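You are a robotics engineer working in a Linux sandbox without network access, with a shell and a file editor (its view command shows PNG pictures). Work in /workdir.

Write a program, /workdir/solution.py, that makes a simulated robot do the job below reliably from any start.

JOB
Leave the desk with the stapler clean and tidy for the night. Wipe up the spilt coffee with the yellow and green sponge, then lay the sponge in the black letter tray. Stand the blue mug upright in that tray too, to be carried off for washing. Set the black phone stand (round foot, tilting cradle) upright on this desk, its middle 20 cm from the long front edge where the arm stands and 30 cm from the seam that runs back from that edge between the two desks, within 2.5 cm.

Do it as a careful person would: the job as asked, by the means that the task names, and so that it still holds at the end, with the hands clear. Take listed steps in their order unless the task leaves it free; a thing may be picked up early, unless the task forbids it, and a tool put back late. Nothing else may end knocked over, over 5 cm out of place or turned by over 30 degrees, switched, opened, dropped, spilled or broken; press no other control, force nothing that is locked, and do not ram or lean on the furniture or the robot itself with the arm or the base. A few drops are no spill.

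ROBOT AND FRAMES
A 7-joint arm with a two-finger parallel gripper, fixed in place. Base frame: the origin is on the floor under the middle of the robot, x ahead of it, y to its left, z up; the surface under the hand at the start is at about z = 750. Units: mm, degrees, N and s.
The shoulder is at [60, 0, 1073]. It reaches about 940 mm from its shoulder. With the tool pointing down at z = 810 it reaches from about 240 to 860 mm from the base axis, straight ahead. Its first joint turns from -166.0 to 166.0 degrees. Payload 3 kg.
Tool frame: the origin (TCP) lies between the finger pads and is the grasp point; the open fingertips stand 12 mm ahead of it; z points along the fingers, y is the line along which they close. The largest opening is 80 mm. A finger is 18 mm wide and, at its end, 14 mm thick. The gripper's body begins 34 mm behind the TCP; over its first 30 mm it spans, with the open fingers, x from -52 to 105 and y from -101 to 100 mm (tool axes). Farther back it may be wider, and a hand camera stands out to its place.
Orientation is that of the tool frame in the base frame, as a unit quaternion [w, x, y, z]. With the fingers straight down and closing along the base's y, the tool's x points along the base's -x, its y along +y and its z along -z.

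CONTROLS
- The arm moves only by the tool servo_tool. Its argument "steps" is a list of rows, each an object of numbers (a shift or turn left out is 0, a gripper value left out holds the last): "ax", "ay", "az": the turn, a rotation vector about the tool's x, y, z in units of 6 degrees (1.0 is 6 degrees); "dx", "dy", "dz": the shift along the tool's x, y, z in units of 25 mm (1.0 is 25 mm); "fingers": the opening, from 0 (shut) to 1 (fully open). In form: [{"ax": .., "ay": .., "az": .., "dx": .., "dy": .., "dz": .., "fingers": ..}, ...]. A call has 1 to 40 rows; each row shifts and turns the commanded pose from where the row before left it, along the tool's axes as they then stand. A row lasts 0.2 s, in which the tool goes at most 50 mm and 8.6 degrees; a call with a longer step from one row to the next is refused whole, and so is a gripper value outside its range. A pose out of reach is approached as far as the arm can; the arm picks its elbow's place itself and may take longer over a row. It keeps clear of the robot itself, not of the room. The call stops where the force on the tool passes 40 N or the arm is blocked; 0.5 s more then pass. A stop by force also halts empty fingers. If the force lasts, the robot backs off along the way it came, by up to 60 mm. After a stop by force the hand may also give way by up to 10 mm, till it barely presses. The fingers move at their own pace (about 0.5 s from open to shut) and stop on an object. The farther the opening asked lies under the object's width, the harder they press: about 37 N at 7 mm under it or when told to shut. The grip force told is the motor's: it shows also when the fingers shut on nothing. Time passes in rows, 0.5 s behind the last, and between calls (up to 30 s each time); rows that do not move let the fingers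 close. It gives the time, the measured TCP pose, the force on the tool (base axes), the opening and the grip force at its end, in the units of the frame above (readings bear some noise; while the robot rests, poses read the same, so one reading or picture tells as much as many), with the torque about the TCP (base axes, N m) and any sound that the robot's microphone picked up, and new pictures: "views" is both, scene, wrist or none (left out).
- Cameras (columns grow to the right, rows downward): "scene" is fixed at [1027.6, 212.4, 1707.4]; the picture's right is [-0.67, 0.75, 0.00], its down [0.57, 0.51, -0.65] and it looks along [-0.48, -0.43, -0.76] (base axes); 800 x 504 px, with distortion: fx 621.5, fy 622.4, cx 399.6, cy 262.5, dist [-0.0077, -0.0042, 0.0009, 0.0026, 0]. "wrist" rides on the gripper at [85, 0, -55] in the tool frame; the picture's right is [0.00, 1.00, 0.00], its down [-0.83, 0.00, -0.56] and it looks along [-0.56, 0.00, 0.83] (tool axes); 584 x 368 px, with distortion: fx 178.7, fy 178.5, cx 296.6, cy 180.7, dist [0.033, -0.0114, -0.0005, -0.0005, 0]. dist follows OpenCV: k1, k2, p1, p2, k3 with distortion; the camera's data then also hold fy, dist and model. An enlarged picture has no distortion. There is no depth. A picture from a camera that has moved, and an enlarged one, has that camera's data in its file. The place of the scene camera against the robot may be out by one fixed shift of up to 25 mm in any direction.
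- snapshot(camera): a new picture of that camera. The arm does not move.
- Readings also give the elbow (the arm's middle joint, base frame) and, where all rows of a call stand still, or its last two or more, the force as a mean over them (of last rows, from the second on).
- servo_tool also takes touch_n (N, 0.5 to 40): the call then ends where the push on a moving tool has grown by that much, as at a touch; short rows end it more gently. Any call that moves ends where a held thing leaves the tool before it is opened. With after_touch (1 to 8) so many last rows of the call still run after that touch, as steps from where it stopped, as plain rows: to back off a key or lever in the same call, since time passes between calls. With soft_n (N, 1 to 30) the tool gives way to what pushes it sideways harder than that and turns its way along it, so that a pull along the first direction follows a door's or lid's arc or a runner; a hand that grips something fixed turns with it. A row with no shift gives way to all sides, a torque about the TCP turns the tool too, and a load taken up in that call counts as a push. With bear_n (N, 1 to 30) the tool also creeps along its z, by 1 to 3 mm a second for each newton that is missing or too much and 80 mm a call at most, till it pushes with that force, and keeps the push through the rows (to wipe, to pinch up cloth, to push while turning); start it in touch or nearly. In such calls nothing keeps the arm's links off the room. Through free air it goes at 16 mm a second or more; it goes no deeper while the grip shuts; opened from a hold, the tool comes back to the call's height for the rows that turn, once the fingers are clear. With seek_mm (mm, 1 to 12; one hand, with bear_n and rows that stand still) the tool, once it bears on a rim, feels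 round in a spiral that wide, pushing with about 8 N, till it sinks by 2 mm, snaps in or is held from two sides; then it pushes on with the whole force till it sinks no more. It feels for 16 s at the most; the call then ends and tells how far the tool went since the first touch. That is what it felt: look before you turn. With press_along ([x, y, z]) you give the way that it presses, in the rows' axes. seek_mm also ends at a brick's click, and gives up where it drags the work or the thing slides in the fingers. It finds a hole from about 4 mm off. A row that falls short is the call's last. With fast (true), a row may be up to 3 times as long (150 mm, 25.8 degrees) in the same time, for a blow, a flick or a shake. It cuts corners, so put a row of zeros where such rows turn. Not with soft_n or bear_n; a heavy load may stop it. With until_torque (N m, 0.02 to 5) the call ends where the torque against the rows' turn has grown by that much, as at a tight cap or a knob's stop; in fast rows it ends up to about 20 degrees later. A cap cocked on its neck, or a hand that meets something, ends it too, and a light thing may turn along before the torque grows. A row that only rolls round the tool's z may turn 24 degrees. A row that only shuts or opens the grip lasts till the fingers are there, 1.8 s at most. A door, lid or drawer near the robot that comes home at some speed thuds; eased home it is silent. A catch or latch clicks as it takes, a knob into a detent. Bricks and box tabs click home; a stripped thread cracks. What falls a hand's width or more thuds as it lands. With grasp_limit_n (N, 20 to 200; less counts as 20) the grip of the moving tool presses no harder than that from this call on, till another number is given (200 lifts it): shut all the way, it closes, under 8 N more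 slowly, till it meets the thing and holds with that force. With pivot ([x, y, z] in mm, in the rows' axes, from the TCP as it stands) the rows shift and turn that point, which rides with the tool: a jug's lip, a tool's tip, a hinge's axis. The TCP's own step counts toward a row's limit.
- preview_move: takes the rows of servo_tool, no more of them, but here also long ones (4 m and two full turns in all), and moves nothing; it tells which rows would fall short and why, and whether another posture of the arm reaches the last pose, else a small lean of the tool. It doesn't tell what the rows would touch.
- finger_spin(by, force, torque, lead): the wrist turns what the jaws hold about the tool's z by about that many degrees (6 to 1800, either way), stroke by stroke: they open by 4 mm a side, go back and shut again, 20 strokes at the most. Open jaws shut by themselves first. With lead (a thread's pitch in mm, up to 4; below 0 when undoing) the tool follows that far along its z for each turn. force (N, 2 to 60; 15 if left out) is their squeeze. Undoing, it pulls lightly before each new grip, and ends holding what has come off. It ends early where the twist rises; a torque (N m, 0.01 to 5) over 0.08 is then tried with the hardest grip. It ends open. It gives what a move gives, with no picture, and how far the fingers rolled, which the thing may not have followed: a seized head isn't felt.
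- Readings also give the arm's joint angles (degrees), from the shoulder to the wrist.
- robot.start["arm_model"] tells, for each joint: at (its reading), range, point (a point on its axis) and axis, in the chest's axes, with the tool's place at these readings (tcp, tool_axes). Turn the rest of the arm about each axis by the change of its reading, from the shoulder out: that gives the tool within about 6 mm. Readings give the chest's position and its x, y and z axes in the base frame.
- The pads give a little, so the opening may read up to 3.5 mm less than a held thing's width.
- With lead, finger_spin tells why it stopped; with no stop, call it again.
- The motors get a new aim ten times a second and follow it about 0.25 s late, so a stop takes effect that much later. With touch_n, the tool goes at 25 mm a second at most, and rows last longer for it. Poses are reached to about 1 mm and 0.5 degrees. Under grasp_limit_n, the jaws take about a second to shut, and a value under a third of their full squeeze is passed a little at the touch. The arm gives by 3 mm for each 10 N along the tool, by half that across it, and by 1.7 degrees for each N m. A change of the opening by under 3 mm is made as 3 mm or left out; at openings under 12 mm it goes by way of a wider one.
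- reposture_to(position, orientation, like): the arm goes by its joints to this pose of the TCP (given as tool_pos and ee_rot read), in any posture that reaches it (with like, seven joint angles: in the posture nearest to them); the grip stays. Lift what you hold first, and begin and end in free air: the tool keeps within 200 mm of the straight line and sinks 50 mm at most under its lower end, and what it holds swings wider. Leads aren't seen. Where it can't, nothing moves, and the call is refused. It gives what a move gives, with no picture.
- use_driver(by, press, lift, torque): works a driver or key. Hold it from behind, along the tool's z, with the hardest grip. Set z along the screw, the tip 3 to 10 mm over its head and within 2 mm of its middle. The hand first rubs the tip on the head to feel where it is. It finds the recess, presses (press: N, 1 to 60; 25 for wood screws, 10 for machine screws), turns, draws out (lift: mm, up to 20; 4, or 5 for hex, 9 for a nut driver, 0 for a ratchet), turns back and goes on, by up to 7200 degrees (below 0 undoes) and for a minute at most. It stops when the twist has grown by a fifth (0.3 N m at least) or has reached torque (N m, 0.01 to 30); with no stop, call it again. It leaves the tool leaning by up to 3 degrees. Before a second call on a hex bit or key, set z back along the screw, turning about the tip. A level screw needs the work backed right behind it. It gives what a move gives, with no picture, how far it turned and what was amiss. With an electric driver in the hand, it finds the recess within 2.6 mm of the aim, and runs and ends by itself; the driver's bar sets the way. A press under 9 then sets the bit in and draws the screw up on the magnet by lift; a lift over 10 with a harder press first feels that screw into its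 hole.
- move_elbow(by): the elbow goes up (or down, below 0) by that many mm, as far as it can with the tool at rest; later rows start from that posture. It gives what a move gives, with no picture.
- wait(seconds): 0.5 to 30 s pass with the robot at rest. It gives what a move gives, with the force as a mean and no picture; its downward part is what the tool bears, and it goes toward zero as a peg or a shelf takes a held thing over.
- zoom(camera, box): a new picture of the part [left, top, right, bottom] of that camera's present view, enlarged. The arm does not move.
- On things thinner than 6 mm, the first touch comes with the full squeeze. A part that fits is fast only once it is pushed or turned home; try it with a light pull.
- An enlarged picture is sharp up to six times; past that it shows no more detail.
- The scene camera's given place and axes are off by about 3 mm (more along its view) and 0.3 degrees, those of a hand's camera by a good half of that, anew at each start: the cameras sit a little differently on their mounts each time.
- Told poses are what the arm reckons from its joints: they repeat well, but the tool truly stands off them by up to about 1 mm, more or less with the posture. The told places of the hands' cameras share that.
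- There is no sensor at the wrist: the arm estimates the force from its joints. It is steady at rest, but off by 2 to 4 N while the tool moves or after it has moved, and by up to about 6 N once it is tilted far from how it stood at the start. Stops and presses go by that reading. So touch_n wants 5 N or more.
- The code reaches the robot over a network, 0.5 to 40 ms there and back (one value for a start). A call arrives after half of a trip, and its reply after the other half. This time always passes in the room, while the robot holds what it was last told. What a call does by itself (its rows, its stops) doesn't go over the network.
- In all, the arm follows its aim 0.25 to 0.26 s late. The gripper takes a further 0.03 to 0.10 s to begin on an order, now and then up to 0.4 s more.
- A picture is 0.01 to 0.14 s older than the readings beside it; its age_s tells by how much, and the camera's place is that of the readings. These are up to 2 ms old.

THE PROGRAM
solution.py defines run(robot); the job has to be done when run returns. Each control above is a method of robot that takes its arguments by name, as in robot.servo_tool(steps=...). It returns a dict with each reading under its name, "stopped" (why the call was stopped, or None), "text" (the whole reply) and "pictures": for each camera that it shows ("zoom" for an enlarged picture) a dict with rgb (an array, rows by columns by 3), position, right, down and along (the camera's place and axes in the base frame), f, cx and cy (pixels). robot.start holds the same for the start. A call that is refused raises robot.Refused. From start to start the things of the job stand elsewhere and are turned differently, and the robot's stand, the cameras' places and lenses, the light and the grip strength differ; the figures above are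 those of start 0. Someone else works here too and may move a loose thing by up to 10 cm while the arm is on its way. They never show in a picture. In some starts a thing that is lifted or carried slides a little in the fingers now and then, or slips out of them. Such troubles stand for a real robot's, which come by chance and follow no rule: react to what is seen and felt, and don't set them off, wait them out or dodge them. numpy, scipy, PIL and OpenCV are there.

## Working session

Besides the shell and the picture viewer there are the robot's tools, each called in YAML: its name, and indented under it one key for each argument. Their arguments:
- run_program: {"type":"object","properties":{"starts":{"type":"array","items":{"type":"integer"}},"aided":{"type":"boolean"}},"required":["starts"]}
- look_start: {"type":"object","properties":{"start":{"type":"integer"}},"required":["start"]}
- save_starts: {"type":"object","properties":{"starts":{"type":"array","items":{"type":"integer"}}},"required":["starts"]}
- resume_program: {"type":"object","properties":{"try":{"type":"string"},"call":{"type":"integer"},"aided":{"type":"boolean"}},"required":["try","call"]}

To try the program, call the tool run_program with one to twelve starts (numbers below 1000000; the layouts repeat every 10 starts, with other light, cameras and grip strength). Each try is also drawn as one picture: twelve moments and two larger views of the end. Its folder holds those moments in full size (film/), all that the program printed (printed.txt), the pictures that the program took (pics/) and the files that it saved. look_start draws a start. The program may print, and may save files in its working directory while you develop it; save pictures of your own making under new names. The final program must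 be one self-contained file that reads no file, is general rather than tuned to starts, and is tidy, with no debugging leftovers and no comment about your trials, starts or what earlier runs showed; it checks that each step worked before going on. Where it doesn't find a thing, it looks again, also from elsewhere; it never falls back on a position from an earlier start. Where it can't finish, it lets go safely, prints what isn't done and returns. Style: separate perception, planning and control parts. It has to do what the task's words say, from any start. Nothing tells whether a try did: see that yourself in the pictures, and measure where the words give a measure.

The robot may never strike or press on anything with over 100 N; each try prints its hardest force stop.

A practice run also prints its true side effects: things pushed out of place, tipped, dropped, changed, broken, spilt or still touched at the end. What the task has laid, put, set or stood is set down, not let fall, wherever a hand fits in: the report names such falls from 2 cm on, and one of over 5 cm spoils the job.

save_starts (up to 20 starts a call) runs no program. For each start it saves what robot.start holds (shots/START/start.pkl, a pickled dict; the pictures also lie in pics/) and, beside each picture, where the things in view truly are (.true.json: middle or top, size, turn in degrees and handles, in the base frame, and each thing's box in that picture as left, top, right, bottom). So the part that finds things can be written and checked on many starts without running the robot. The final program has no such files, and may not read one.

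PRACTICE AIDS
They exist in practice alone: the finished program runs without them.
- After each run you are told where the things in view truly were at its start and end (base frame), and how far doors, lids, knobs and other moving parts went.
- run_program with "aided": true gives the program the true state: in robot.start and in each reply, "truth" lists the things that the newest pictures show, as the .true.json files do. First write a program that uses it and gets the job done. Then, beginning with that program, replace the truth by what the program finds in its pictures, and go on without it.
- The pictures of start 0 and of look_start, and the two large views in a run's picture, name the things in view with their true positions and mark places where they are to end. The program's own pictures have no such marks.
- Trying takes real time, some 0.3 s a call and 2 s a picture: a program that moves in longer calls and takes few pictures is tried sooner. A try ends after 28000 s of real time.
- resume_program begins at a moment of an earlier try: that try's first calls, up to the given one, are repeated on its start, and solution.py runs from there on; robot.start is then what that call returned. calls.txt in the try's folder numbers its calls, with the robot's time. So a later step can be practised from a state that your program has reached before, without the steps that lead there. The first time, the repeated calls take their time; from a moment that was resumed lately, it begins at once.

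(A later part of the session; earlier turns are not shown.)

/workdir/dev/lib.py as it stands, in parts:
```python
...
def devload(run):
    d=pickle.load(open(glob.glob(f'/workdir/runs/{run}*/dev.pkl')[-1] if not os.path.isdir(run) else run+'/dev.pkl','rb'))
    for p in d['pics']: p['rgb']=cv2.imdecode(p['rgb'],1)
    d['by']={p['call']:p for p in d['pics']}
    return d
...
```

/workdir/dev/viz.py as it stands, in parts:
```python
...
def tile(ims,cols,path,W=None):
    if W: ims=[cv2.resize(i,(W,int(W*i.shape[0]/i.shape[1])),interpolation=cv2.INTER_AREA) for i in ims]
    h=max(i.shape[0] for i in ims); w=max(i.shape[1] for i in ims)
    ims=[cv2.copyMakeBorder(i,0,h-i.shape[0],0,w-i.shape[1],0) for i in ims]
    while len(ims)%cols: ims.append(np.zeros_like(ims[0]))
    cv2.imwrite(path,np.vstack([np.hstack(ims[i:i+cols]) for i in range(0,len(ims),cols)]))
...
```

run_program:
  starts: [100,101,103,104,105,106,107,108,109]
  aided: true

```text
start 100: the program ran to its end; ended at 335 s after 230 calls; force stops 0; side effects: none; picture: runs/014_start100/film.png
truly, at the start (base frame, mm): sponge middle [383.0, -403.0, 766.0]; letter tray top [501.0, -749.0, 754.0], turned 90.0 degrees; mug middle [758.0, -439.0, 797.0], turned -64.0 degrees; phone stand middle [861.0, -157.0, 760.0], turned -178.0 degrees; front right desk top [590.0, -400.0, 750.0], turned -90.0 degrees; stapler arm middle [786.0, -126.0, 792.0], turned to 0.0 degrees (shut 0.0, open 7.0); staple magazine middle [786.0, -123.0, 771.0], turned to -0.0 degrees (shut 0.0, open 6.0); stapler middle [786.0, -124.0, 763.0], turned -80.0 degrees
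truly, at the end (base frame, mm): sponge middle [501.0, -736.0, 770.0]; letter tray top [501.0, -749.0, 754.0], turned 90.0 degrees; mug middle [397.0, -737.0, 801.0], turned -88.0 degrees; phone stand middle [861.0, -157.0, 760.0], turned -178.0 degrees; front right desk top [590.0, -400.0, 750.0], turned -90.0 degrees; phone stand cradle middle [863.0, -161.0, 787.0], turned to 0.0 degrees (shut 0.0, open 50.0); stapler arm middle [786.0, -126.0, 792.0], turned to 0.0 degrees (shut 0.0, open 7.0); ball head camera plate middle [867.0, -108.0, 767.0], turned to -0.0 degrees (shut 0.0, open 120.0); camera ball head middle [843.0, -89.0, 767.0], turned -90.0 degrees; staple magazine middle [786.0, -123.0, 771.0], turned to -0.0 degrees (shut 0.0, open 6.0); ball head thumb screw middle [846.0, -60.0, 768.0], turned to 0.0 degrees (shut 0.0, open 180.0); stapler middle [786.0, -124.0, 763.0], turned -80.0 degrees; furniture screw middle [893.0, 156.0, 756.0], turned -110.0 degrees; clamp jaw middle [880.0, -547.0, 761.0], slid to -0.0 (shut 0.0, open 32.0); phone clamp middle [842.0, -546.0, 763.0], turned -91.0 degrees
truly, parts that move: stapler arm turns from 0 (shut) to 7 (open) degrees: 0 at the start, 0 to 0 on the way, 0 at the end; staple magazine turns from 0 (shut) to 6 (open) degrees: -0 at the start, -0 to -0 on the way, -0 at the end; front right office chair backrest turns from 0 (shut) to 2 (open) degrees: -0 at the start, -0 to -0 on the way, -0 at the end; clamp jaw slides from 0 (shut) to 32 (open) mm: -0 at the start, -0 to -0 on the way, -0 at the end; phone stand cradle turns from 0 (shut) to 50 (open) degrees: 0 at the start, 0 to 0 on the way, 0 at the end; ball head camera plate turns from 0 (shut) to 120 (open) degrees: -0 at the start, -0 to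 -0 on the way, -0 at the end; ball head thumb screw turns from 0 (shut) to 180 (open) degrees: 0 at the start, 0 to 0 on the way, 0 at the end; front right office chair seat turns from 0 (shut) to 12 (open) degrees: -0 at the start, -0 to -0 on the way, -0 at the end
Trying again, since the phone stand has moved.
Trying again, since the phone stand has moved.
Trying again, since the phone stand has moved.
Trying again, since the phone stand has moved.
Trying again, since the phone stand has moved.
Trying again, since the phone stand has moved.
Not done: set_up_stand

start 101: the program ran to its end; ended at 252 s after 159 calls; force stops 0; side effects: none; picture: runs/014_start101/film.png
truly, at the start (base frame, mm): sponge middle [307.0, 377.0, 766.0]; letter tray top [782.0, 436.0, 754.0], turned 105.0 degrees; mug middle [473.0, 735.0, 797.0], turned -83.0 degrees; phone stand middle [259.0, 863.0, 760.0], turned 117.0 degrees; front right desk top [450.0, 590.0, 750.0], turned 0.0 degrees
truly, at the end (base frame, mm): sponge middle [757.0, 428.0, 770.0]; letter tray top [782.0, 436.0, 754.0], turned 105.0 degrees; mug middle [678.0, 457.0, 801.0], turned -103.0 degrees; phone stand middle [156.0, 498.0, 760.0], turned 30.0 degrees; front right desk top [450.0, 590.0, 750.0], turned 0.0 degrees; phone stand cradle middle [152.0, 501.0, 787.0], turned to 0.3 degrees (shut 0.0, open 50.0)
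truly, parts that move: stapler arm turns from 0 (shut) to 7 (open) degrees: 0 at the start, 0 to 0 on the way, 0 at the end; front right office chair backrest turns from 0 (shut) to 2 (open) degrees: -0 at the start, -0 to -0 on the way, -0 at the end; staple magazine turns from 0 (shut) to 6 (open) degrees: -0 at the start, -0 to -0 on the way, -0 at the end; clamp jaw slides from 0 (shut) to 32 (open) mm: -0 at the start, -0 to -0 on the way, -0 at the end; phone stand cradle turns from 0 (shut) to 50 (open) degrees: 0 at the start, 0 to 0.3 on the way, 0.3 at the end; ball head camera plate turns from 0 (shut) to 120 (open) degrees: -0 at the start, -0 to -0 on the way, -0 at the end; ball head thumb screw turns from 0 (shut) to 180 (open) degrees: 0 at the start, 0 to 0 on the way, 0 at the end; front right office chair seat turns from 0 (shut) to 12 (open) degrees: -0 at the start, -0 to -0 on the way, -0 at the end

start 103: the program ran to its end; ended at 243 s after 163 calls; force stops 0; side effects: none; picture: runs/014_start103/film.png
truly, at the start (base frame, mm): sponge middle [452.0, 367.0, 766.0]; letter tray top [713.0, 505.0, 754.0], turned -162.0 degrees; mug middle [402.0, 788.0, 797.0], turned -145.0 degrees; phone stand middle [250.0, 818.0, 760.0], turned -57.0 degrees; front right desk top [450.0, 540.0, 750.0], turned 0.0 degrees
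truly, at the end (base frame, mm): sponge middle [684.0, 447.0, 770.0]; letter tray top [713.0, 505.0, 754.0], turned -162.0 degrees; mug middle [662.0, 588.0, 801.0], turned 179.0 degrees; phone stand middle [158.0, 446.0, 760.0], turned -50.0 degrees; front right desk top [450.0, 540.0, 750.0], turned 0.0 degrees; phone stand cradle middle [160.0, 451.0, 787.0], turned to 0.0 degrees (shut 0.0, open 50.0); stapler arm middle [176.0, 736.0, 792.0], turned to 0.0 degrees (shut 0.0, open 7.0)
truly, parts that move: front right office chair backrest turns from 0 (shut) to 2 (open) degrees: -0 at the start, -0 to -0 on the way, -0 at the end; clamp jaw slides from 0 (shut) to 32 (open) mm: -0 at the start, -0 to -0 on the way, -0 at the end; phone stand cradle turns from 0 (shut) to 50 (open) degrees: 0 at the start, 0 to 0 on the way, 0 at the end; stapler arm turns from 0 (shut) to 7 (open) degrees: 0 at the start, 0 to 0 on the way, 0 at the end; staple magazine turns from 0 (shut) to 6 (open) degrees: -0 at the start, -0 to -0 on the way, -0 at the end; ball head camera plate turns from 0 (shut) to 120 (open) degrees: -0 at the start, -0 to -0 on the way, -0 at the end; ball head thumb screw turns from 0 (shut) to 180 (open) degrees: 0 at the start, 0 to 0 on the way, 0 at the end; front right office chair seat turns from 0 (shut) to 12 (open) degrees: -0 at the start, -0 to -0 on the way, -0 at the end

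start 104: the program ran to its end; ended at 176 s after 113 calls; force stops 0; side effects: sponge was let fall 2 cm into its place; picture: runs/014_start104/film.png
truly, at the start (base frame, mm): sponge middle [353.0, -289.0, 766.0]; letter tray top [504.0, -770.0, 754.0], turned 85.0 degrees; mug middle [553.0, -523.0, 797.0], turned 36.0 degrees; phone stand middle [764.0, -214.0, 760.0], turned -155.0 degrees; front right desk top [490.0, -450.0, 750.0], turned -90.0 degrees
truly, at the end (base frame, mm): sponge middle [510.0, -422.0, 766.0]; letter tray top [504.0, -770.0, 754.0], turned 85.0 degrees; mug middle [553.0, -523.0, 797.0], turned 36.0 degrees; phone stand middle [764.0, -214.0, 760.0], turned -155.0 degrees; front right desk top [490.0, -450.0, 750.0], turned -90.0 degrees; phone clamp middle [742.0, -596.0, 763.0], turned -91.0 degrees; stapler arm middle [686.0, -176.0, 792.0], turned to 0.0 degrees (shut 0.0, open 7.0); stapler middle [686.0, -174.0, 763.0], turned -81.0 degrees; phone stand cradle middle [768.0, -217.0, 787.0], turned to 0.0 degrees (shut 0.0, open 50.0); clamp jaw middle [780.0, -597.0, 761.0], slid to -0.0 (shut 0.0, open 32.0); letter tray middle [504.0, -770.0, 782.0], turned 85.0 degrees; camera ball head middle [743.0, -139.0, 767.0], turned -90.0 degrees; ball head camera plate middle [767.0, -158.0, 767.0], turned to -0.0 degrees (shut 0.0, open 120.0); ball head thumb screw middle [746.0, -111.0, 768.0], turned to 0.0 degrees (shut 0.0, open 180.0)
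truly, parts that move: stapler arm turns from 0 (shut) to 7 (open) degrees: 0 at the start, 0 to 0 on the way, 0 at the end; staple magazine turns from 0 (shut) to 6 (open) degrees: -0 at the start, -0 to -0 on the way, -0 at the end; phone stand cradle turns from 0 (shut) to 50 (open) degrees: 0 at the start, 0 to 0 on the way, 0 at the end; ball head camera plate turns from 0 (shut) to 120 (open) degrees: -0 at the start, -0 to -0 on the way, -0 at the end; ball head thumb screw turns from 0 (shut) to 180 (open) degrees: 0 at the start, 0 to 0 on the way, 0 at the end; clamp jaw slides from 0 (shut) to 32 (open) mm: -0 at the start, -0 to -0 on the way, -0 at the end; front right office chair backrest turns from 0 (shut) to 2 (open) degrees: -0 at the start, -0 to -0 on the way, -0 at the end; front right office chair seat turns from 0 (shut) to 12 (open) degrees: -0 at the start, -0 to -0 on the way, -0 at the end
Trying again, since the arm fell short of its aim.
Trying again, since the arm fell short of its aim.
Trying again, since the arm fell short of its aim.
Trying again, since the arm fell short of its aim.
Trying again, since the arm fell short of its aim.
Trying again, since the arm fell short of its aim.
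Not done: wipe_up

start 105: the program ran to its end; ended at 320 s after 204 calls; force stops 0; side effects: none; picture: runs/014_start105/film.png
truly, at the start (base frame, mm): sponge middle [479.0, 297.0, 766.0]; letter tray top [827.0, 420.0, 754.0], turned 35.0 degrees; mug middle [483.0, 725.0, 797.0], turned -54.0 degrees; phone stand middle [321.0, 828.0, 760.0], turned 180.0 degrees; front right desk top [550.0, 540.0, 750.0], turned 0.0 degrees; stapler arm middle [276.0, 736.0, 792.0], turned to 0.0 degrees (shut 0.0, open 7.0); staple magazine middle [273.0, 736.0, 771.0], turned to -0.0 degrees (shut 0.0, open 6.0); stapler middle [274.0, 736.0, 763.0], turned 10.0 degrees; camera ball head middle [239.0, 793.0, 767.0], turned 0.0 degrees
truly, at the end (base frame, mm): sponge middle [810.0, 405.0, 770.0]; letter tray top [827.0, 420.0, 754.0], turned 35.0 degrees; mug middle [743.0, 461.0, 801.0], turned -101.0 degrees; phone stand middle [246.0, 444.0, 760.0], turned -150.0 degrees; front right desk top [550.0, 540.0, 750.0], turned 0.0 degrees; phone stand cradle middle [250.0, 441.0, 787.0], turned to 0.0 degrees (shut 0.0, open 50.0)
truly, parts that move: stapler arm turns from 0 (shut) to 7 (open) degrees: 0 at the start, 0 to 0 on the way, 0 at the end; staple magazine turns from 0 (shut) to 6 (open) degrees: -0 at the start, -0 to -0 on the way, -0 at the end; front right office chair backrest turns from 0 (shut) to 2 (open) degrees: -0 at the start, -0 to -0 on the way, -0 at the end; phone stand cradle turns from 0 (shut) to 50 (open) degrees: 0 at the start, 0 to 0 on the way, 0 at the end; clamp jaw slides from 0 (shut) to 32 (open) mm: -0 at the start, -0 to -0 on the way, -0 at the end; ball head camera plate turns from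 0 (shut) to 120 (open) degrees: -0 at the start, -0 to -0 on the way, -0 at the end; ball head thumb screw turns from 0 (shut) to 180 (open) degrees: 0 at the start, 0 to 0 on the way, 0 at the end; front right office chair seat turns from 0 (shut) to 12 (open) degrees: -0 at the start, -0 to -0 on the way, -0 at the end
Trying again, since the phone stand has moved.

start 106: the program ran to its end; ended at 395 s after 263 calls; force stops 0; side effects: none; picture: runs/014_start106/film.png
truly, at the start (base frame, mm): sponge middle [202.0, 611.0, 766.0]; letter tray top [737.0, 490.0, 754.0], turned 103.0 degrees; mug middle [388.0, 786.0, 797.0], turned 70.0 degrees; phone stand middle [210.0, 865.0, 761.0], turned 15.0 degrees; front right desk top [450.0, 590.0, 750.0], turned 0.0 degrees; front right office chair backrest middle [453.0, 125.0, 623.0], turned to -0.0 degrees (shut 0.0, open 2.0); letter tray middle [737.0, 490.0, 782.0], turned 103.0 degrees
truly, at the end (base frame, mm): sponge middle [705.0, 433.0, 770.0]; letter tray top [737.0, 490.0, 754.0], turned 103.0 degrees; mug middle [653.0, 522.0, 801.0], turned 24.0 degrees; phone stand middle [210.0, 865.0, 761.0], turned 15.0 degrees; front right desk top [450.0, 590.0, 750.0], turned 0.0 degrees; phone stand cradle middle [208.0, 869.0, 787.0], turned to -0.0 degrees (shut 0.0, open 50.0); stapler arm middle [176.0, 786.0, 792.0], turned to 0.0 degrees (shut 0.0, open 7.0); ball head camera plate middle [158.0, 867.0, 767.0], turned to 0.0 degrees (shut 0.0, open 120.0); camera ball head middle [138.0, 843.0, 767.0], turned 0.0 degrees; staple magazine middle [173.0, 786.0, 771.0], turned to -0.0 degrees (shut 0.0, open 6.0); ball head thumb screw middle [110.0, 846.0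, 768.0], turned to 0.0 degrees (shut 0.0, open 180.0); stapler middle [174.0, 786.0, 763.0], turned 10.0 degrees; clamp jaw middle [597.0, 880.0, 761.0], slid to -0.0 (shut 0.0, open 32.0); phone clamp middle [596.0, 842.0, 763.0], turned -1.0 degrees
truly, parts that move: front right office chair backrest turns from 0 (shut) to 2 (open) degrees: -0 at the start, -0 to -0 on the way, -0 at the end; stapler arm turns from 0 (shut) to 7 (open) degrees: 0 at the start, 0 to 0 on the way, 0 at the end; staple magazine turns from 0 (shut) to 6 (open) degrees: -0 at the start, -0 to -0 on the way, -0 at the end; phone stand cradle turns from 0 (shut) to 50 (open) degrees: -0 at the start, -0 to -0 on the way, -0 at the end; ball head thumb screw turns from 0 (shut) to 180 (open) degrees: 0 at the start, 0 to 0 on the way, 0 at the end; ball head camera plate turns from 0 (shut) to 120 (open) degrees: 0 at the start, 0 to 0 on the way, 0 at the end; clamp jaw slides from 0 (shut) to 32 (open) mm: -0 at the start, -0 to -0 on the way, -0 at the end
Trying again, since the phone stand has moved.
Trying again, since the phone stand has moved.
Trying again, since the phone stand has moved.
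Trying again, since the phone stand has moved.
Trying again, since the phone stand has moved.
Trying again, since the phone stand has moved.
Not done: set_up_stand

start 107: the program ran to its end; ended at 243 s after 162 calls; force stops 0; side effects: none; picture: runs/014_start107/film.png
truly, at the start (base frame, mm): sponge middle [277.0, 520.0, 766.0]; letter tray top [764.0, 513.0, 754.0], turned -127.0 degrees; mug middle [427.0, 695.0, 797.0], turned 26.0 degrees; phone stand middle [291.0, 804.0, 760.0], turned 9.0 degrees; front right desk top [500.0, 540.0, 750.0], turned 0.0 degrees
truly, at the end (base frame, mm): sponge middle [673.0, 566.0, 770.0]; letter tray top [764.0, 513.0, 754.0], turned -127.0 degrees; mug middle [733.0, 483.0, 801.0], turned -19.0 degrees; phone stand middle [206.0, 450.0, 760.0], turned 27.0 degrees; front right desk top [500.0, 540.0, 750.0], turned 0.0 degrees; phone stand cradle middle [203.0, 453.0, 787.0], turned to 0.0 degrees (shut 0.0, open 50.0)
truly, parts that move: stapler arm turns from 0 (shut) to 7 (open) degrees: 0 at the start, 0 to 0 on the way, 0 at the end; staple magazine turns from 0 (shut) to 6 (open) degrees: -0 at the start, -0 to -0 on the way, -0 at the end; phone stand cradle turns from 0 (shut) to 50 (open) degrees: 0 at the start, 0 to 0 on the way, 0 at the end; ball head thumb screw turns from 0 (shut) to 180 (open) degrees: 0 at the start, 0 to 0 on the way, 0 at the end; ball head camera plate turns from 0 (shut) to 120 (open) degrees: -0 at the start, -0 to -0 on the way, -0 at the end; clamp jaw slides from 0 (shut) to 32 (open) mm: -0 at the start, -0 to -0 on the way, -0 at the end

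start 108: the program ran to its end; ended at 351 s after 239 calls; force stops 0; side effects: none; picture: runs/014_start108/film.png
truly, at the start (base frame, mm): sponge middle [286.0, -315.0, 766.0]; letter tray top [385.0, -646.0, 754.0], turned -130.0 degrees; mug middle [715.0, -403.0, 797.0], turned 35.0 degrees; phone stand middle [768.0, -239.0, 760.0], turned 53.0 degrees; front right desk top [490.0, -450.0, 750.0], turned -90.0 degrees; stapler arm middle [686.0, -176.0, 792.0], turned to 0.0 degrees (shut 0.0, open 7.0); staple magazine middle [686.0, -173.0, 771.0], turned to -0.0 degrees (shut 0.0, open 6.0); stapler middle [686.0, -174.0, 763.0], turned -80.0 degrees
truly, at the end (base frame, mm): sponge middle [328.0, -594.0, 770.0]; letter tray top [385.0, -646.0, 754.0], turned -131.0 degrees; mug middle [470.0, -652.0, 801.0], turned 5.0 degrees; front right desk top [490.0, -450.0, 750.0], turned -90.0 degrees; letter tray middle [385.0, -646.0, 783.0], turned -131.0 degrees; phone clamp middle [742.0, -596.0, 763.0], turned -91.0 degrees; clamp jaw middle [780.0, -597.0, 761.0], slid to -0.0 (shut 0.0, open 32.0)
truly, parts that move: stapler arm turns from 0 (shut) to 7 (open) degrees: 0 at the start, 0 to 0 on the way, 0 at the end; staple magazine turns from 0 (shut) to 6 (open) degrees: -0 at the start, -0 to -0 on the way, -0 at the end; front right office chair backrest turns from 0 (shut) to 2 (open) degrees: -0 at the start, -0 to -0 on the way, -0 at the end; clamp jaw slides from 0 (shut) to 32 (open) mm: -0 at the start, -0 to -0 on the way, -0 at the end; phone stand cradle turns from 0 (shut) to 50 (open) degrees: 0 at the start, 0 to 0 on the way, 0 at the end; ball head camera plate turns from 0 (shut) to 120 (open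) degrees: -0 at the start, -0 to -0 on the way, -0 at the end; ball head thumb screw turns from 0 (shut) to 180 (open) degrees: 0 at the start, 0 to 0 on the way, 0 at the end; front right office chair seat turns from 0 (shut) to 12 (open) degrees: -0 at the start, -0 to -0 on the way, -0 at the end
Trying again, since the mug has moved.
Trying again, since there is no way to take the phone stand.
Trying again, since there is no way to take the phone stand.
Trying again, since there is no way to take the phone stand.
Trying again, since there is no way to take the phone stand.
Trying again, since there is no way to take the phone stand.
Trying again, since there is no way to take the phone stand.
Not done: set_up_stand

start 109: the program ran to its end; ended at 173 s after 125 calls; force stops 0; side effects: none; picture: runs/014_start109/film.png
truly, at the start (base frame, mm): sponge middle [269.0, -418.0, 766.0]; letter tray top [464.0, -814.0, 754.0], turned -48.0 degrees; mug middle [578.0, -495.0, 797.0], turned 0.0 degrees; phone stand middle [754.0, -241.0, 760.0], turned -81.0 degrees; front right desk top [490.0, -450.0, 750.0], turned -90.0 degrees
truly, at the end (base frame, mm): sponge middle [428.0, -776.0, 770.0]; letter tray top [464.0, -814.0, 754.0], turned -48.0 degrees; mug middle [578.0, -495.0, 797.0], turned 0.0 degrees; phone stand middle [754.0, -241.0, 760.0], turned -81.0 degrees; letter tray middle [464.0, -814.0, 783.0], turned -48.0 degrees; phone clamp middle [742.0, -596.0, 763.0], turned -91.0 degrees; clamp jaw middle [780.0, -597.0, 761.0], slid to -0.0 (shut 0.0, open 32.0)
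truly, parts that move: front right office chair backrest turns from 0 (shut) to 2 (open) degrees: -0 at the start, -0 to -0 on the way, -0 at the end; clamp jaw slides from 0 (shut) to 32 (open) mm: -0 at the start, -0 to -0 on the way, -0 at the end; phone stand cradle turns from 0 (shut) to 50 (open) degrees: 0 at the start, 0 to 0 on the way, 0 at the end; stapler arm turns from 0 (shut) to 7 (open) degrees: 0 at the start, 0 to 0 on the way, 0 at the end; staple magazine turns from 0 (shut) to 6 (open) degrees: -0 at the start, -0 to -0 on the way, -0 at the end; ball head camera plate turns from 0 (shut) to 120 (open) degrees: -0 at the start, -0 to -0 on the way, -0 at the end; ball head thumb screw turns from 0 (shut) to 180 (open) degrees: 0 at the start, 0 to 0 on the way, 0 at the end; front right office chair seat turns from 0 (shut) to 12 (open) degrees: -0 at the start, -0 to -0 on the way, -0 at the end
Trying again, since the sponge is not between the fingers.
Trying again, since the sponge has moved.
Trying again, since the sponge has moved.
Trying again, since the sponge has moved.
Trying again, since the sponge has moved.
Trying again, since the sponge has moved.
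Not done: put_away_sponge
```

```bash
cd /workdir/runs && for s in 100 106; do echo "== $s"; awk '/SET_UP_STAND/{n++} n>=1 && n<=2' 014_start$s/log.txt | grep -v servo | cut -c1-170 | head -24; done; echo == 105;  awk '/SET_UP_STAND/{n++} n>=1' 014_start105/log.txt | grep -v servo | cut -c1-170 | head -40
```

```text
== 100
[122 210.6] SET_UP_STAND
[122 210.6] LOCATE phone stand
[134 221.5]   fit_standing phone stand (863.1 -157.1 750.0 y-179 l0) m0.88 s1.00 3.6s
[134 221.5]   measure_depth 613.1 0.0s
[134 221.5]   raised_points 2682 0.7s
[134 221.5] PICK_UP phone stand
[134 221.5]   plan_transfers phone stand n5  w96 op36 width9 (863.2 -165.1 807.0 tw13 t30) -> (503.6 -108.0 807.0 tw44 t30) 1.9s
[138 232.0]   fit_near phone stand (882.1 -156.8 750.0 y-180 l0) m0.75 s1.00 d19.0 0.0s
[138 232.0] !! SETBACK the phone stand has moved
[138 232.0] RECOVER
[140 234.6] SET_UP_STAND
[140 234.6] LOCATE phone stand
[152 241.6]   fit_standing phone stand (863.2 -156.9 750.0 y-179 l0) m0.87 s1.00 3.4s
[152 241.6]   measure_depth 613.1 0.0s
[152 241.6]   raised_points 2304 0.6s
[152 241.6] PICK_UP phone stand
[152 241.6]   plan_transfers phone stand n5  w95 op36 width9 (863.4 -164.9 807.0 tw13 t30) -> (503.6 -108.0 807.0 tw44 t30) 1.4s
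[156 251.5]   fit_near phone stand (882.1 -156.6 750.0 y-176 l0) m0.76 s1.00 d18.9 0.0s
[156 251.5] !! SETBACK the phone stand has moved
[156 251.5] RECOVER
== 106
[144 260.9] SET_UP_STAND
[144 260.9] LOCATE phone stand
[157 270.7]   fit_standing phone stand (208.8 865.4 750.0 y15 l0) m0.91 s1.00 3.5s
[157 270.7]   measure_depth 614.4 0.0s
[157 270.7]   raised_points 5798 0.6s
[157 270.7] PICK_UP phone stand
[157 270.7]   plan_transfers phone stand n4  w39 op74 width51 (205.6 870.0 803.0 tw7 t35) -> (140.0 499.3 803.0 tw51 t35) 1.0s
[161 280.3]   fit_near phone stand (209.3 873.9 750.0 y4 l0) m0.85 s1.00 d8.5 0.0s
[161 280.3] !! SETBACK the phone stand has moved
[161 280.3] RECOVER
[163 283.0] SET_UP_STAND
[163 283.0] LOCATE phone stand
[175 289.1]   fit_standing phone stand (208.6 865.5 750.0 y15 l0) m0.91 s1.00 3.0s
[175 289.1]   measure_depth 614.5 0.0s
[175 289.1]   raised_points 5597 0.6s
[175 289.1] PICK_UP phone stand
[175 289.1]   plan_transfers phone stand n4  w39 op74 width51 (205.4 870.2 803.0 tw7 t35) -> (140.0 499.3 803.0 tw51 t35) 0.8s
[179 298.0]   fit_near phone stand (210.9 870.3 750.0 y12 l0) m0.85 s1.00 d5.3 0.0s
[181 301.1]   fit_near phone stand (153.6 842.5 750.0 y41 l0) m0.72 s0.91 d59.6 0.1s
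[181 301.1] !! SETBACK the phone stand has moved
[181 301.1] RECOVER
== 105
[147 251.3] SET_UP_STAND
[147 251.3] LOCATE phone stand
[159 260.7]   fit_standing phone stand (323.1 828.5 750.0 y180 l0) m0.90 s1.00 3.3s
[159 260.7]   measure_depth 616.2 0.0s
[159 260.7]   raised_points 4113 0.7s
[159 260.7] PICK_UP phone stand
[159 260.7]   plan_transfers phone stand n5  w65 op74 width51 (323.1 817.5 811.0 tw20 t40) -> (253.2 436.4 811.0 tw56 t40) 1.9s
[163 270.9]   fit_near phone stand (327.3 837.5 750.0 y-177 l0) m0.85 s1.00 d9.9 0.0s
[163 270.9] !! SETBACK the phone stand has moved
[163 270.9] RECOVER
[165 273.4] SET_UP_STAND
[165 273.4] LOCATE phone stand
[177 280.8]   fit_standing phone stand (322.9 829.0 750.0 y180 l0) m0.89 s1.00 3.3s
[177 280.8]   measure_depth 616.7 0.0s
[177 280.8]   raised_points 2066 0.6s
[177 280.8] PICK_UP phone stand
[177 280.8]   plan_transfers phone stand n5  w65 op74 width51 (322.9 818.0 811.0 tw20 t40) -> (253.2 436.4 811.0 tw56 t40) 1.6s
[181 290.5]   fit_near phone stand (327.2 834.5 750.0 y178 l0) m0.85 s1.00 d7.0 0.0s
[183 293.1]   fit_near phone stand (326.4 832.8 750.0 y-169 l0) m0.74 s1.00 d5.1 0.0s
[185 296.0]       TRUTH phone stand [320, 828, 780, 180, 0]
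[185 296.0] CHECK_HOLD
[186 296.0]   fit_held phone stand (323.1 820.0 774.5 y180 l9) m0.71 s0.91 dx-4.1 dz-4.6 rot8.7 0.0s
[186 296.0] SET_DOWN
[188 303.7]       TRUTH phone stand [247, 444, 785, -150, 0]
[188 303.7] CHECK_HOLD
[189 303.7]   fit_held phone stand (249.4 445.3 776.5 y-150 l0) m0.88 s0.93 dx0.0 dz-2.0 rot0.2 0.0s
[190 307.3]       TRUTH phone stand [246, 444, 761, -150, 0]
[192 309.7] LOCATE phone stand
[204 320.2]   fit_standing phone stand (248.4 444.2 750.0 y-152 l0) m0.85 s1.00 2.6s
[204 320.2]   measure_depth 616.7 0.0s
[204 320.2]   raised_points 182 0.6s
[204 320.2] END real 613 s
```

```bash
cd /workdir/runs && echo == 104; awk '/WIPE_UP/{n++} n>=1' 014_start104/log.txt | cut -c1-170 | head -60
```

```text
== 104
[ 57  69.2] WIPE_UP
[ 57  69.2] LOCATE sponge
[ 58  71.3]    servo 7  [377, -310] 970.5 F [1, -2, 1] w 80.1 0.1 q [-54, 0, 10, 132, 0, 66, 0]  
[ 60  71.3]   fit_standing sponge (353.4 -289.0 750.0 y-178 l0) m0.98 s1.00 0.2s
[ 60  71.3] PICK_UP sponge
[ 60  71.3]   plan_transfers sponge n6  w63 op80 width28 (353.4 -289.0 774.4 tw47 t24) -> (507.6 -723.8 778.4 tw-36 t24) 2.5s
[ 62  75.0]    servo 1  [378, -310] 970.5 F [1, -2, 1] w 80.1 0.1 q [-54, 0, 10, 132, 0, 66, 0]  
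[ 63  78.6]    servo 15  [353, -289] 827.4 F [-1, 0, 0] w 80.1 0.2 q [-61, 10, 20, 152, 85, 13, -127]  
[ 64  78.6]   fit_near sponge (353.4 -290.0 750.0 y-176 l0) m0.89 s1.00 d1.0 0.0s
[ 65  81.4]    servo 11 {'touch_n': 7.0} [352, -289] 773.9 F [-1, 0, 0] w 80.1 0.0 q [-60, 21, 19, 145, 101, 10, -146]  
[ 66  81.4]   fit_near sponge (354.8 -292.0 750.0 y-177 l0) m0.80 s0.86 d3.3 0.0s
[ 67  84.2]    servo 1  [353, -289] 774.4 F [0, 0, 3] w 27.9 12.7 q [-60, 21, 19, 145, 101, 10, -145]  
[ 68  85.5]    servo 4  [353, -289] 794.3 F [0, 1, -1] w 27.7 12.2 q [-60, 17, 19, 148, 95, 11, -138]  
[ 68  85.5]       TRUTH sponge [353, -288, 783, 0, 0]
[ 68  85.5] CHECK_HOLD
[ 69  85.5]   fit_held sponge (345.4 -289.1 765.0 y-178 l8) m0.83 s0.81 dx6.0 dz3.0 rot8.3 0.0s
[ 69  85.5]   plan_wipes 36 3.4s
[ 71  93.3]    servo 19  [510, -433] 793.2 F [-2, -1, -1] w 27.7 12.3 q [-40, 51, 8, 85, 138, -32, -108]  
[ 71  93.3]       TRUTH sponge [510, -433, 781, 0, 0]
[ 72  96.0]    servo 12 {'touch_n': 5.0} [512, -432] 775.3 F [-2, 0, 1] w 27.9 12.0 q [-40, 53, 8, 84, 137, -31, -106] stopped in row 11: the force on the tool changed by
[ 72  96.0]       TRUTH sponge [512, -432, 767, 0, 0]
[ 73 104.6]    servo 40  [480, -425] 773.9 F [0, -2, 2] w 27.9 12.3 q [-38, 48, 5, 94, 133, -26, -100]  
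[ 73 104.6]       TRUTH sponge [480, -426, 767, 0, 0]
[ 74 108.6]    servo 17  [484, -438] 773.5 F [-1, 2, 2] w 27.9 12.4 q [-41, 50, 7, 90, 133, -28, -103]  
[ 74 108.6]       TRUTH sponge [483, -437, 766, 0, 0]
[ 75 109.5]    servo 2  [483, -439] 784.3 F [-1, -1, -2] w 27.7 12.3 q [-42, 49, 8, 91, 134, -29, -103]  
[ 75 109.5]       TRUTH sponge [483, -439, 773, 0, 0]
[ 76 111.1]    servo 8 {'touch_n': 5.0} [484, -439] 777.1 F [-2, 0, 0] w 27.9 12.6 q [-42, 50, 8, 90, 133, -29, -103] stopped in row 5: the force on the tool changed by a
[ 76 111.1]       TRUTH sponge [484, -439, 768, 0, 0]
[ 77 119.7]    servo 40  [506, -418] 776.0 F [-1, -2, 0] w 27.9 12.6 q [-39, 51, 9, 90, 130, -30, -98]  
[ 77 119.7]       TRUTH sponge [507, -418, 767, 0, 0]
[ 78 123.6]    servo 17  [511, -432] 775.3 F [-1, 2, 1] w 27.9 12.5 q [-42, 53, 11, 86, 130, -32, -100]  
[ 78 123.6]       TRUTH sponge [511, -431, 767, 0, 0]
[ 79 124.5]    servo 2  [510, -431] 787.0 F [-1, -1, -1] w 27.7 12.6 q [-42, 52, 12, 86, 130, -32, -101]  
[ 79 124.5]       TRUTH sponge [510, -431, 776, 0, 0]
[ 80 126.6]    servo 10 {'touch_n': 5.0} [511, -432] 775.6 F [-1, 0, 2] w 27.9 12.1 q [-43, 53, 13, 85, 130, -33, -101] stopped in row 8: the force on the tool changed by
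[ 80 126.6]       TRUTH sponge [511, -432, 767, 0, 0]
[ 81 135.1]    servo 40  [479, -425] 774.4 F [1, -2, 1] w 27.9 12.1 q [-40, 48, 8, 96, 126, -27, -94]  
[ 81 135.1]       TRUTH sponge [480, -426, 767, 0, 0]
[ 82 139.0]    servo 17  [483, -438] 773.9 F [-1, 2, 2] w 27.9 12.8 q [-44, 50, 11, 92, 126, -29, -96]  
[ 82 139.0]       TRUTH sponge [483, -438, 767, 0, 0]
[ 83 140.0]    servo 2  [484, -439] 785.6 F [-2, 0, -2] w 27.7 12.9 q [-45, 49, 13, 92, 126, -30, -97]  
[ 83 140.0]       TRUTH sponge [484, -439, 775, 0, 0]
[ 84 141.8]    servo 9 {'touch_n': 5.0} [484, -439] 776.2 F [-1, -1, 0] w 27.9 12.4 q [-45, 50, 12, 92, 125, -29, -97] stopped in row 7: the force on the tool changed by 
[ 84 141.8]       TRUTH sponge [484, -439, 767, 0, 0]
[ 85 150.3]    servo 40  [507, -418] 774.3 F [-1, -3, 3] w 27.9 12.6 q [-41, 51, 11, 90, 128, -31, -97]  
[ 85 150.3]       TRUTH sponge [507, -419, 767, 0, 0]
[ 86 154.3]    servo 17  [511, -430] 774.2 F [-1, 1, 2] w 27.9 12.6 q [-44, 54, 15, 86, 126, -33, -98]  
[ 86 154.3]       TRUTH sponge [511, -429, 767, 0, 0]
[ 87 155.2]    servo 1  [512, -432] 774.2 F [-1, 0, 2] w 27.9 12.5 q [-44, 54, 15, 86, 126, -33, -98]  
[ 87 155.2]       TRUTH sponge [512, -432, 767, 0, 0]
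[ 88 156.1]    servo 2  [511, -434] 785.1 F [0, 0, -1] w 27.7 12.2 q [-44, 52, 13, 85, 130, -33, -102]  
[ 88 156.1]       TRUTH sponge [511, -434, 774, 0, 0]
[ 88 156.1] CHECK_HOLD
[ 89 156.1]   fit_held sponge (509.5 -427.4 752.9 y105 l10) m0.83 s0.83 dx5.6 dz6.4 rot9.8 0.0s
[ 90 157.4]    servo 12  [512, -430] 801.1 F [-2, 1, -1] w 27.5 12.2 q [-37, 51, -2, 80, 163, -33, -134]  
[ 90 157.4]       TRUTH sponge [512, -429, 789, 0, 0]
[ 91 158.1]    servo 11  [512, -429] 802.0 F [0, 0, -2] w 27.5 11.8 q [-37, 51, -2, 80, 163, -32, -135]  
[ 91 158.1] !! SETBACK the arm fell short of its aim
[ 91 158.1] RECOVER
```

```bash
cd /workdir/runs && echo == 109; awk '/WIPE_UP/{n++} n>=1' 014_start109/log.txt | cut -c1-170 | awk 'NR<=20 || /PUT_AWAY|SETBACK|fit_|SET_DOWN|coffee/ || (NR>38 && NR<75)' | head -90
```

```text
== 109
[ 44  55.0] WIPE_UP
[ 44  55.0] LOCATE sponge
[ 45  57.7]    servo 10  [282, -447] 970.5 F [1, 0, 0] w 80.0 0.0 q [-58, 9, -5, 120, 1, 69, -1]  
[ 47  57.7]   fit_standing sponge (267.6 -417.9 750.0 y32 l0) m0.98 s1.00 0.1s
[ 47  57.7] PICK_UP sponge
[ 47  57.7]   plan_transfers sponge n6  w51 op80 width28 (267.6 -417.9 774.4 tw96 t24) -> (423.9 -772.4 778.4 tw16 t24) 0.6s
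[ 49  59.4]    servo 1  [282, -448] 971.0 F [2, -1, 0] w 80.0 0.0 q [-58, 9, -5, 120, 1, 69, -1]  
[ 50  65.1]    servo 25  [268, -418] 826.9 F [0, 0, 0] w 80.0 0.0 q [-79, 17, 11, 138, 37, 36, -134]  
[ 51  65.1]   fit_near sponge (267.7 -418.0 750.0 y32 l0) m0.88 s1.00 d0.2 0.0s
[ 52  67.9]    servo 11 {'touch_n': 7.0} [267, -418] 774.3 F [0, 0, 0] w 80.0 0.1 q [-79, 25, 11, 136, 40, 30, -137]  
[ 53  67.9]   fit_near sponge (267.4 -418.9 750.0 y32 l0) m0.81 s0.84 d1.0 0.0s
[ 54  69.7]    servo 1  [267, -418] 775.5 F [0, 1, 3] w 26.5 13.3 q [-79, 25, 11, 136, 39, 30, -137]  
[ 55  71.6]    servo 4  [267, -419] 793.9 F [0, -1, -1] w 26.9 11.9 q [-79, 22, 11, 137, 38, 32, -136]  
[ 55  71.6]       TRUTH sponge [268, -418, 782, 0, 0]
[ 55  71.6] CHECK_HOLD
[ 56  71.6]   fit_held sponge (261.6 -422.4 761.0 y33 l9) m0.84 s0.84 dx6.3 dz6.9 rot9.1 0.0s
[ 56  71.6]   plan_wipes 16 3.0s
[ 58  78.0]    servo 14  [448, -387] 794.7 F [1, 0, -1] w 26.9 11.6 q [-60, 30, 20, 130, 68, 1, -96]  
[ 58  78.0]       TRUTH sponge [449, -386, 782, 0, 0]
[ 59  80.6]    servo 13 {'touch_n': 5.0} [448, -387] 776.3 F [-1, 0, 2] w 27.3 12.5 q [-63, 34, 24, 128, 71, -2, -101] stopped in row 11: the force on the tool changed by
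[ 68 111.3]       TRUTH sponge [461, -341, 773, 0, 0]
[ 69 113.2]    servo 9 {'touch_n': 5.0} [460, -342] 776.6 F [0, 0, 2] w 27.3 12.4 q [-74, 38, 41, 129, 79, -12, -111] stopped in row 7: the force on the tool changed by a
[ 69 113.2]       TRUTH sponge [461, -342, 767, 0, 0]
[ 70 120.9]    servo 36  [449, -387] 775.4 F [2, -2, 3] w 27.3 12.8 q [-63, 34, 24, 128, 72, -1, -102]  
[ 70 120.9]       TRUTH sponge [451, -387, 767, 0, 0]
[ 71 121.8]    servo 2  [448, -387] 785.9 F [0, 0, -2] w 26.9 11.2 q [-61, 31, 22, 129, 70, 0, -98]  
[ 71 121.8]       TRUTH sponge [449, -386, 774, 0, 0]
[ 71 121.8] CHECK_HOLD
[ 72 121.8]   fit_held sponge (440.3 -384.9 752.5 y-15 l9) m0.82 s0.85 dx7.1 dz7.0 rot9.4 0.0s
[ 73 124.7]    servo 11  [524, -410] 898.2 F [1, 0, -1] w 26.9 11.9 q [-13, 31, -31, 106, 19, 53, -12]  
[ 73 124.7]       TRUTH sponge [521, -405, 887, 0, 0]
[ 74 124.7]   coffee_left 0.017 1.00 0.0s
[ 74 124.7] PUT_AWAY_SPONGE
[ 74 124.7] SET_DOWN
[ 76 131.6]    servo 29  [426, -773] 805.3 F [0, 0, 0] w 26.9 11.8 q [-55, 73, -20, 50, 38, 38, -35]  
[ 76 131.6]       TRUTH sponge [427, -773, 792, 0, 0]
[ 77 132.3]    servo 1  [424, -773] 802.0 F [0, 0, -1] w 26.9 12.5 q [-55, 74, -20, 50, 37, 39, -34]  
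[ 77 132.3]       TRUTH sponge [426, -772, 789, 0, 0]
[ 77 132.3] CHECK_HOLD
[ 78 132.3]   fit_held sponge (425.9 -774.8 753.0 y-48 l16) m0.22 s0.95 dx2.0 dz27.1 rot15.8 0.0s
[ 78 132.3] !! SETBACK the sponge is not between the fingers
[ 78 132.3] RECOVER
[ 79 133.3]    servo 1  [424, -773] 802.5 F [0, 0, 0] w 79.6 0.1 q [-55, 73, -20, 50, 37, 39, -34]  
[ 79 133.3]       TRUTH sponge [428, -776, 770, 0, 0]
[ 80 135.9]    servo 10  [424, -772] 899.9 F [-1, 2, 0] w 79.6 0.0 q [-54, 62, -22, 56, 35, 44, -33]  
[ 80 135.9] PUT_AWAY_SPONGE
[ 80 135.9] LOCATE sponge
[ 81 137.4]    servo 5  [397, -718] 1001.4 F [1, -1, -1] w 79.6 0.1 q [-50, 55, -31, 51, 26, 76, -9]  
[ 83 137.4]   fit_standing sponge (425.8 -775.4 754.0 y129 l0) m0.96 s1.00 0.1s
[ 83 137.4] PICK_UP sponge
[ 83 137.4]   plan_transfers sponge n1  w40 op80 width28 (425.8 -775.4 778.4 tw14 t24) -> (423.9 -772.4 778.4 tw16 t24) 0.1s
[ 85 138.6]    servo 1  [397, -718] 1001.0 F [1, -1, 0] w 79.6 0.0 q [-50, 55, -31, 51, 26, 76, -9]  
[ 86 140.5]    servo 7  [425, -776] 832.5 F [-2, 0, 1] w 79.6 0.1 q [-54, 70, -21, 51, 37, 40, -31]  
[ 87 140.5]   fit_near sponge (445.8 -796.3 754.0 y133 l0) m0.70 s1.00 d28.9 0.0s
[ 87 140.5] !! SETBACK the sponge has moved
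[ 87 140.5] RECOVER
[ 89 143.3] PUT_AWAY_SPONGE
[ 92 144.8]   fit_standing sponge (425.7 -774.9 754.0 y130 l0) m0.96 s1.00 0.1s
[ 96 148.1]   fit_near sponge (446.7 -799.8 754.0 y130 l0) m0.67 s1.00 d32.6 0.0s
[ 96 148.1] !! SETBACK the sponge has moved
[ 98 150.9] PUT_AWAY_SPONGE
[101 152.4]   fit_standing sponge (425.7 -775.5 754.0 y129 l0) m0.96 s1.00 0.1s
[105 155.7]   fit_near sponge (445.2 -796.5 754.0 y132 l0) m0.69 s1.00 d28.7 0.0s
[105 155.7] !! SETBACK the sponge has moved
[107 158.4] PUT_AWAY_SPONGE
[110 159.9]   fit_standing sponge (425.4 -775.1 754.0 y129 l0) m0.96 s1.00 0.1s
[114 163.2]   fit_near sponge (446.0 -800.8 754.0 y131 l0) m0.66 s1.00 d32.9 0.0s
[114 163.2] !! SETBACK the sponge has moved
[116 165.9] PUT_AWAY_SPONGE
[119 167.4]   fit_standing sponge (425.6 -774.7 754.0 y130 l0) m0.96 s1.00 0.1s
[123 170.6]   fit_near sponge (446.0 -798.7 754.0 y131 l0) m0.68 s1.00 d31.5 0.0s
[123 170.6] !! SETBACK the sponge has moved
```

```bash
cd /workdir/runs && echo == 108; awk '/PUT_AWAY_MUG/{n++} n>=1' 014_start108/log.txt | grep -v servo | cut -c1-230 | head -56; cd ../dev; python -c "
from lib import *
d=devload('014_start108'); m=d['start']['arm_model']; print(m)"
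```

```text
== 108
[108 191.1] PUT_AWAY_MUG
[108 191.1] LOCATE tray
[111 193.2]   fit_standing tray (385.9 -641.6 750.0 y-130 l0) m0.84 s1.00 0.3s
[111 193.2] LOCATE mug
[117 198.8]   fit_standing mug (700.3 -413.8 750.0 y33 l0) m0.82 s1.00 0.9s
[117 198.8] PICK_UP mug
[117 198.8]   plan_transfers mug n5  w107 op36 width6 (670.2 -433.4 829.0 tw159 t0) -> (430.6 -665.3 833.0 tw156 t0) 0.4s
[120 209.9]       TRUTH mug [654, -431, 797, 37, 0]
[121 209.9]   fit_near mug (662.3 -421.3 750.0 y86 l0) m0.49 s0.96 d38.7 0.1s
[121 209.9] !! SETBACK the mug has moved
[121 209.9] RECOVER
[123 212.0] PUT_AWAY_MUG
[123 212.0] LOCATE tray
[127 221.9]   fit_standing tray (384.8 -642.3 750.0 y-131 l0) m0.84 s1.00 0.3s
[127 221.9] LOCATE mug
[133 227.6]   fit_standing mug (638.4 -444.5 750.0 y36 l0) m0.78 s1.00 1.1s
[139 233.0]   fit_standing mug (640.0 -443.0 750.0 y36 l0) m0.83 s1.00 0.9s
[139 233.0] PICK_UP mug
[139 233.0]   plan_transfers mug n5  w107 op36 width6 (610.7 -463.9 829.0 tw166 t0) -> (417.9 -656.8 833.0 tw156 t0) 0.4s
[143 244.1]   fit_near mug (642.0 -439.5 750.0 y39 l0) m0.82 s1.00 d4.0 0.0s
[145 247.2]   fit_near mug (640.2 -439.6 750.0 y38 l0) m0.86 s0.92 d3.4 0.0s
[147 249.8]       TRUTH mug [654, -433, 817, 35, 1]
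[147 249.8] CHECK_HOLD
[148 249.8]   fit_held mug (640.9 -444.6 778.3 y35 l1) m0.92 s0.87 dx2.8 dz-8.3 rot-0.4 0.0s
[148 249.8] SET_DOWN
[150 255.0]       TRUTH mug [472, -655, 827, 4, 2]
[151 255.7]       TRUTH mug [472, -652, 826, 4, 2]
[151 255.7] CHECK_HOLD
[152 255.7]   fit_held mug (454.9 -657.0 786.8 y4 l0) m0.94 s0.88 dx2.9 dz-7.8 rot0.7 0.1s
[153 259.5]       TRUTH mug [472, -652, 802, 4, 1]
[154 260.4]       TRUTH mug [470, -652, 801, 5, 0]
[155 262.2] LOCATE mug
[161 272.7]   fit_standing mug (452.7 -653.9 754.0 y2 l0) m0.79 s1.00 0.9s
[161 272.7] SET_UP_STAND
[161 272.7] LOCATE phone stand
[173 280.5]   fit_standing phone stand (560.1 -714.8 750.0 y49 l0) m0.86 s1.00 3.9s
[173 280.5]   measure_depth 620.3 0.0s
[173 280.5]   raised_points 5659 0.5s
[173 280.5] PICK_UP phone stand
[173 280.5]   plan_transfers phone stand n0  1.2s
[173 280.5] !! SETBACK there is no way to take the phone stand
[173 280.5] RECOVER
[174 288.3] SET_UP_STAND
[174 288.3] LOCATE phone stand
[186 293.8]   fit_standing phone stand (575.9 -695.6 750.0 y49 l0) m0.86 s1.00 3.5s
[186 293.8]   measure_depth 619.9 0.0s
[186 293.8]   raised_points 5959 0.7s
[186 293.8] PICK_UP phone stand
[186 293.8]   plan_transfers phone stand n0  1.1s
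[186 293.8] !! SETBACK there is no way to take the phone stand
[186 293.8] RECOVER
[187 301.0] SET_UP_STAND
[187 301.0] LOCATE phone stand
[199 306.9]   fit_standing phone stand (572.3 -699.8 750.0 y49 l0) m0.86 s1.00 2.7s
[199 306.9]   measure_depth 620.0 0.0s
[199 306.9]   raised_points 5124 0.6s
{'at': [9.36, -26.49, -44.47, 138.85, -20.67, 62.37, -22.01], 'range': [[-164.0, 164.0], [-99.0, 99.0], [-164.0, 164.0], [6.0, 174.0], [-164.0, 164.0], [-33.0, 179.0], [-209.0, 119.0]], 'point': [[60.0, 0.0, 0.0], [60.0, 0.0, 0.0], [-79.1, -22.9, 282.8], [-17.7, -71.4, 309.1], [319.9, -239.3, 199.1], [319.9, -239.3, 199.1], [401.4, -272.2, 92.0]], 'axis': [[0.0, 0.0, 1.0], [-0.1626, 0.9867, 0.0], [-0.4401, -0.0725, 0.895], [0.5026, 0.8061, 0.3124], [0.821, -0.3319, -0.4644], [0.3747, 0.9271, -0.0002], [-0.0008, 0.0001, -1.0]], 'slides': [False, False, False, False, False, False, False], 'tcp': [401.4, -272.2, -8.0], 'tool_axes': [[-1.0, 0.0, 0.0008], [0.0, 1.0, 0.0001], [-0.0008, 0.0001, -1.0]]}
```

```bash
cd /workdir/dev && grep -h camera_offset ../runs/014*/log.txt; awk '/WIPE_UP/{exit} 1' ../runs/014_start108/log.txt | grep -v servo | cut -c1-150; cat > sp.py <<'E'
from lib import *
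ims=[]; cache={}
for a in sys.argv[1:]:
    if not a.isdigit(): d=devload(a); tag=a[-3:]; continue
    p=d['by'][int(a)]; im=p['rgb'][:,:,::-1].copy(); cv2.putText(im,tag+':'+a,(5,20),0,0.7,(0,0,255),2); ims.append(im)
viz.tile(ims,3 if len(ims)!=4 else 2,'t.png',W=584)
E
python sp.py 014_start109 78 87 56 014_start100 138 014_start106 179 181 014_start108 164 170 121 && echo ok
```

```text
[ 19  22.3]   camera_offset [0.2 0.8 1.5] 0.1s
[ 19  25.1]   camera_offset [-0.6  0.5  7.9] 0.1s
[ 20  25.0]   camera_offset [-1.8  1.9  9.2] 0.1s
[ 19  23.4]   camera_offset [-1.1  1.6 -1.1] 0.1s
[ 19  24.4]   camera_offset [ 2.7  4.5 -5.2] 0.1s
[ 20  30.0]   camera_offset [-1.5  3.9  1.2] 0.1s
[ 19  25.6]   camera_offset [ 2.3 -0.2  1.9] 0.1s
[ 19  21.8]   camera_offset [ 0.7  4.  -3.3] 0.1s
[ 19  22.7]   camera_offset [0.4 0.2 1. ] 0.1s
[  0   0.0] SURVEY
[  7   6.6]   find_desk (array([193.7, 147.8, 750. ]), 'yaw -0.05 depth 612.4') 0.7s
[  7   6.6] LOCATE sponge
[ 10   9.7]   fit_standing sponge (283.1 -312.7 750.0 y89 l0) m0.97 s1.00 0.1s
[ 19  21.8]   fit_near sponge (282.6 -312.4 750.0 y89 l0) m0.98 s1.00 d0.6 0.0s
[ 19  21.8]   fit_near sponge (283.6 -312.9 750.0 y89 l0) m0.97 s1.00 d0.6 0.0s
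[ 19  21.8]   fit_near sponge (288.1 -318.2 750.0 y89 l0) m0.97 s1.00 d7.4 0.0s
[ 19  21.8]   camera_offset [ 0.7  4.  -3.3] 0.1s
[ 19  21.8]   find_desk (array([194.8, 149.8, 750. ]), 'yaw -0.05 depth 617.3') 0.7s
[ 19  21.8]   find_spill (array([ 478.9, -374. ,  750. ]), 3888) 0.1s
[ 19  21.8] LOCATE tray
[ 23  32.5]   fit_standing tray (380.4 -647.6 750.0 y-131 l0) m0.89 s1.00 0.4s
[ 26  34.0]   fit_standing tray (385.4 -643.2 750.0 y-131 l0) m0.89 s1.00 0.4s
[ 26  34.0] LOCATE mug
[ 32  39.5]   fit_standing mug (700.5 -413.5 750.0 y32 l0) m0.84 s1.00 0.9s
[ 32  39.5] LOCATE phone stand
[ 45  50.7]   fit_standing phone stand (575.8 -670.2 750.0 y-130 l0) m0.92 s1.00 4.7s
[ 57  62.8]   fit_standing phone stand (557.3 -693.6 750.0 y-132 l0) m0.86 s1.00 2.9s
[ 57  62.8]   measure_depth 620.2 0.0s
[ 57  62.8]   raised_points 4000 0.7s
[ 61  71.4]   find_spill (array([ 480. , -370.1,  750. ]), 4192) 0.1s
ok
```

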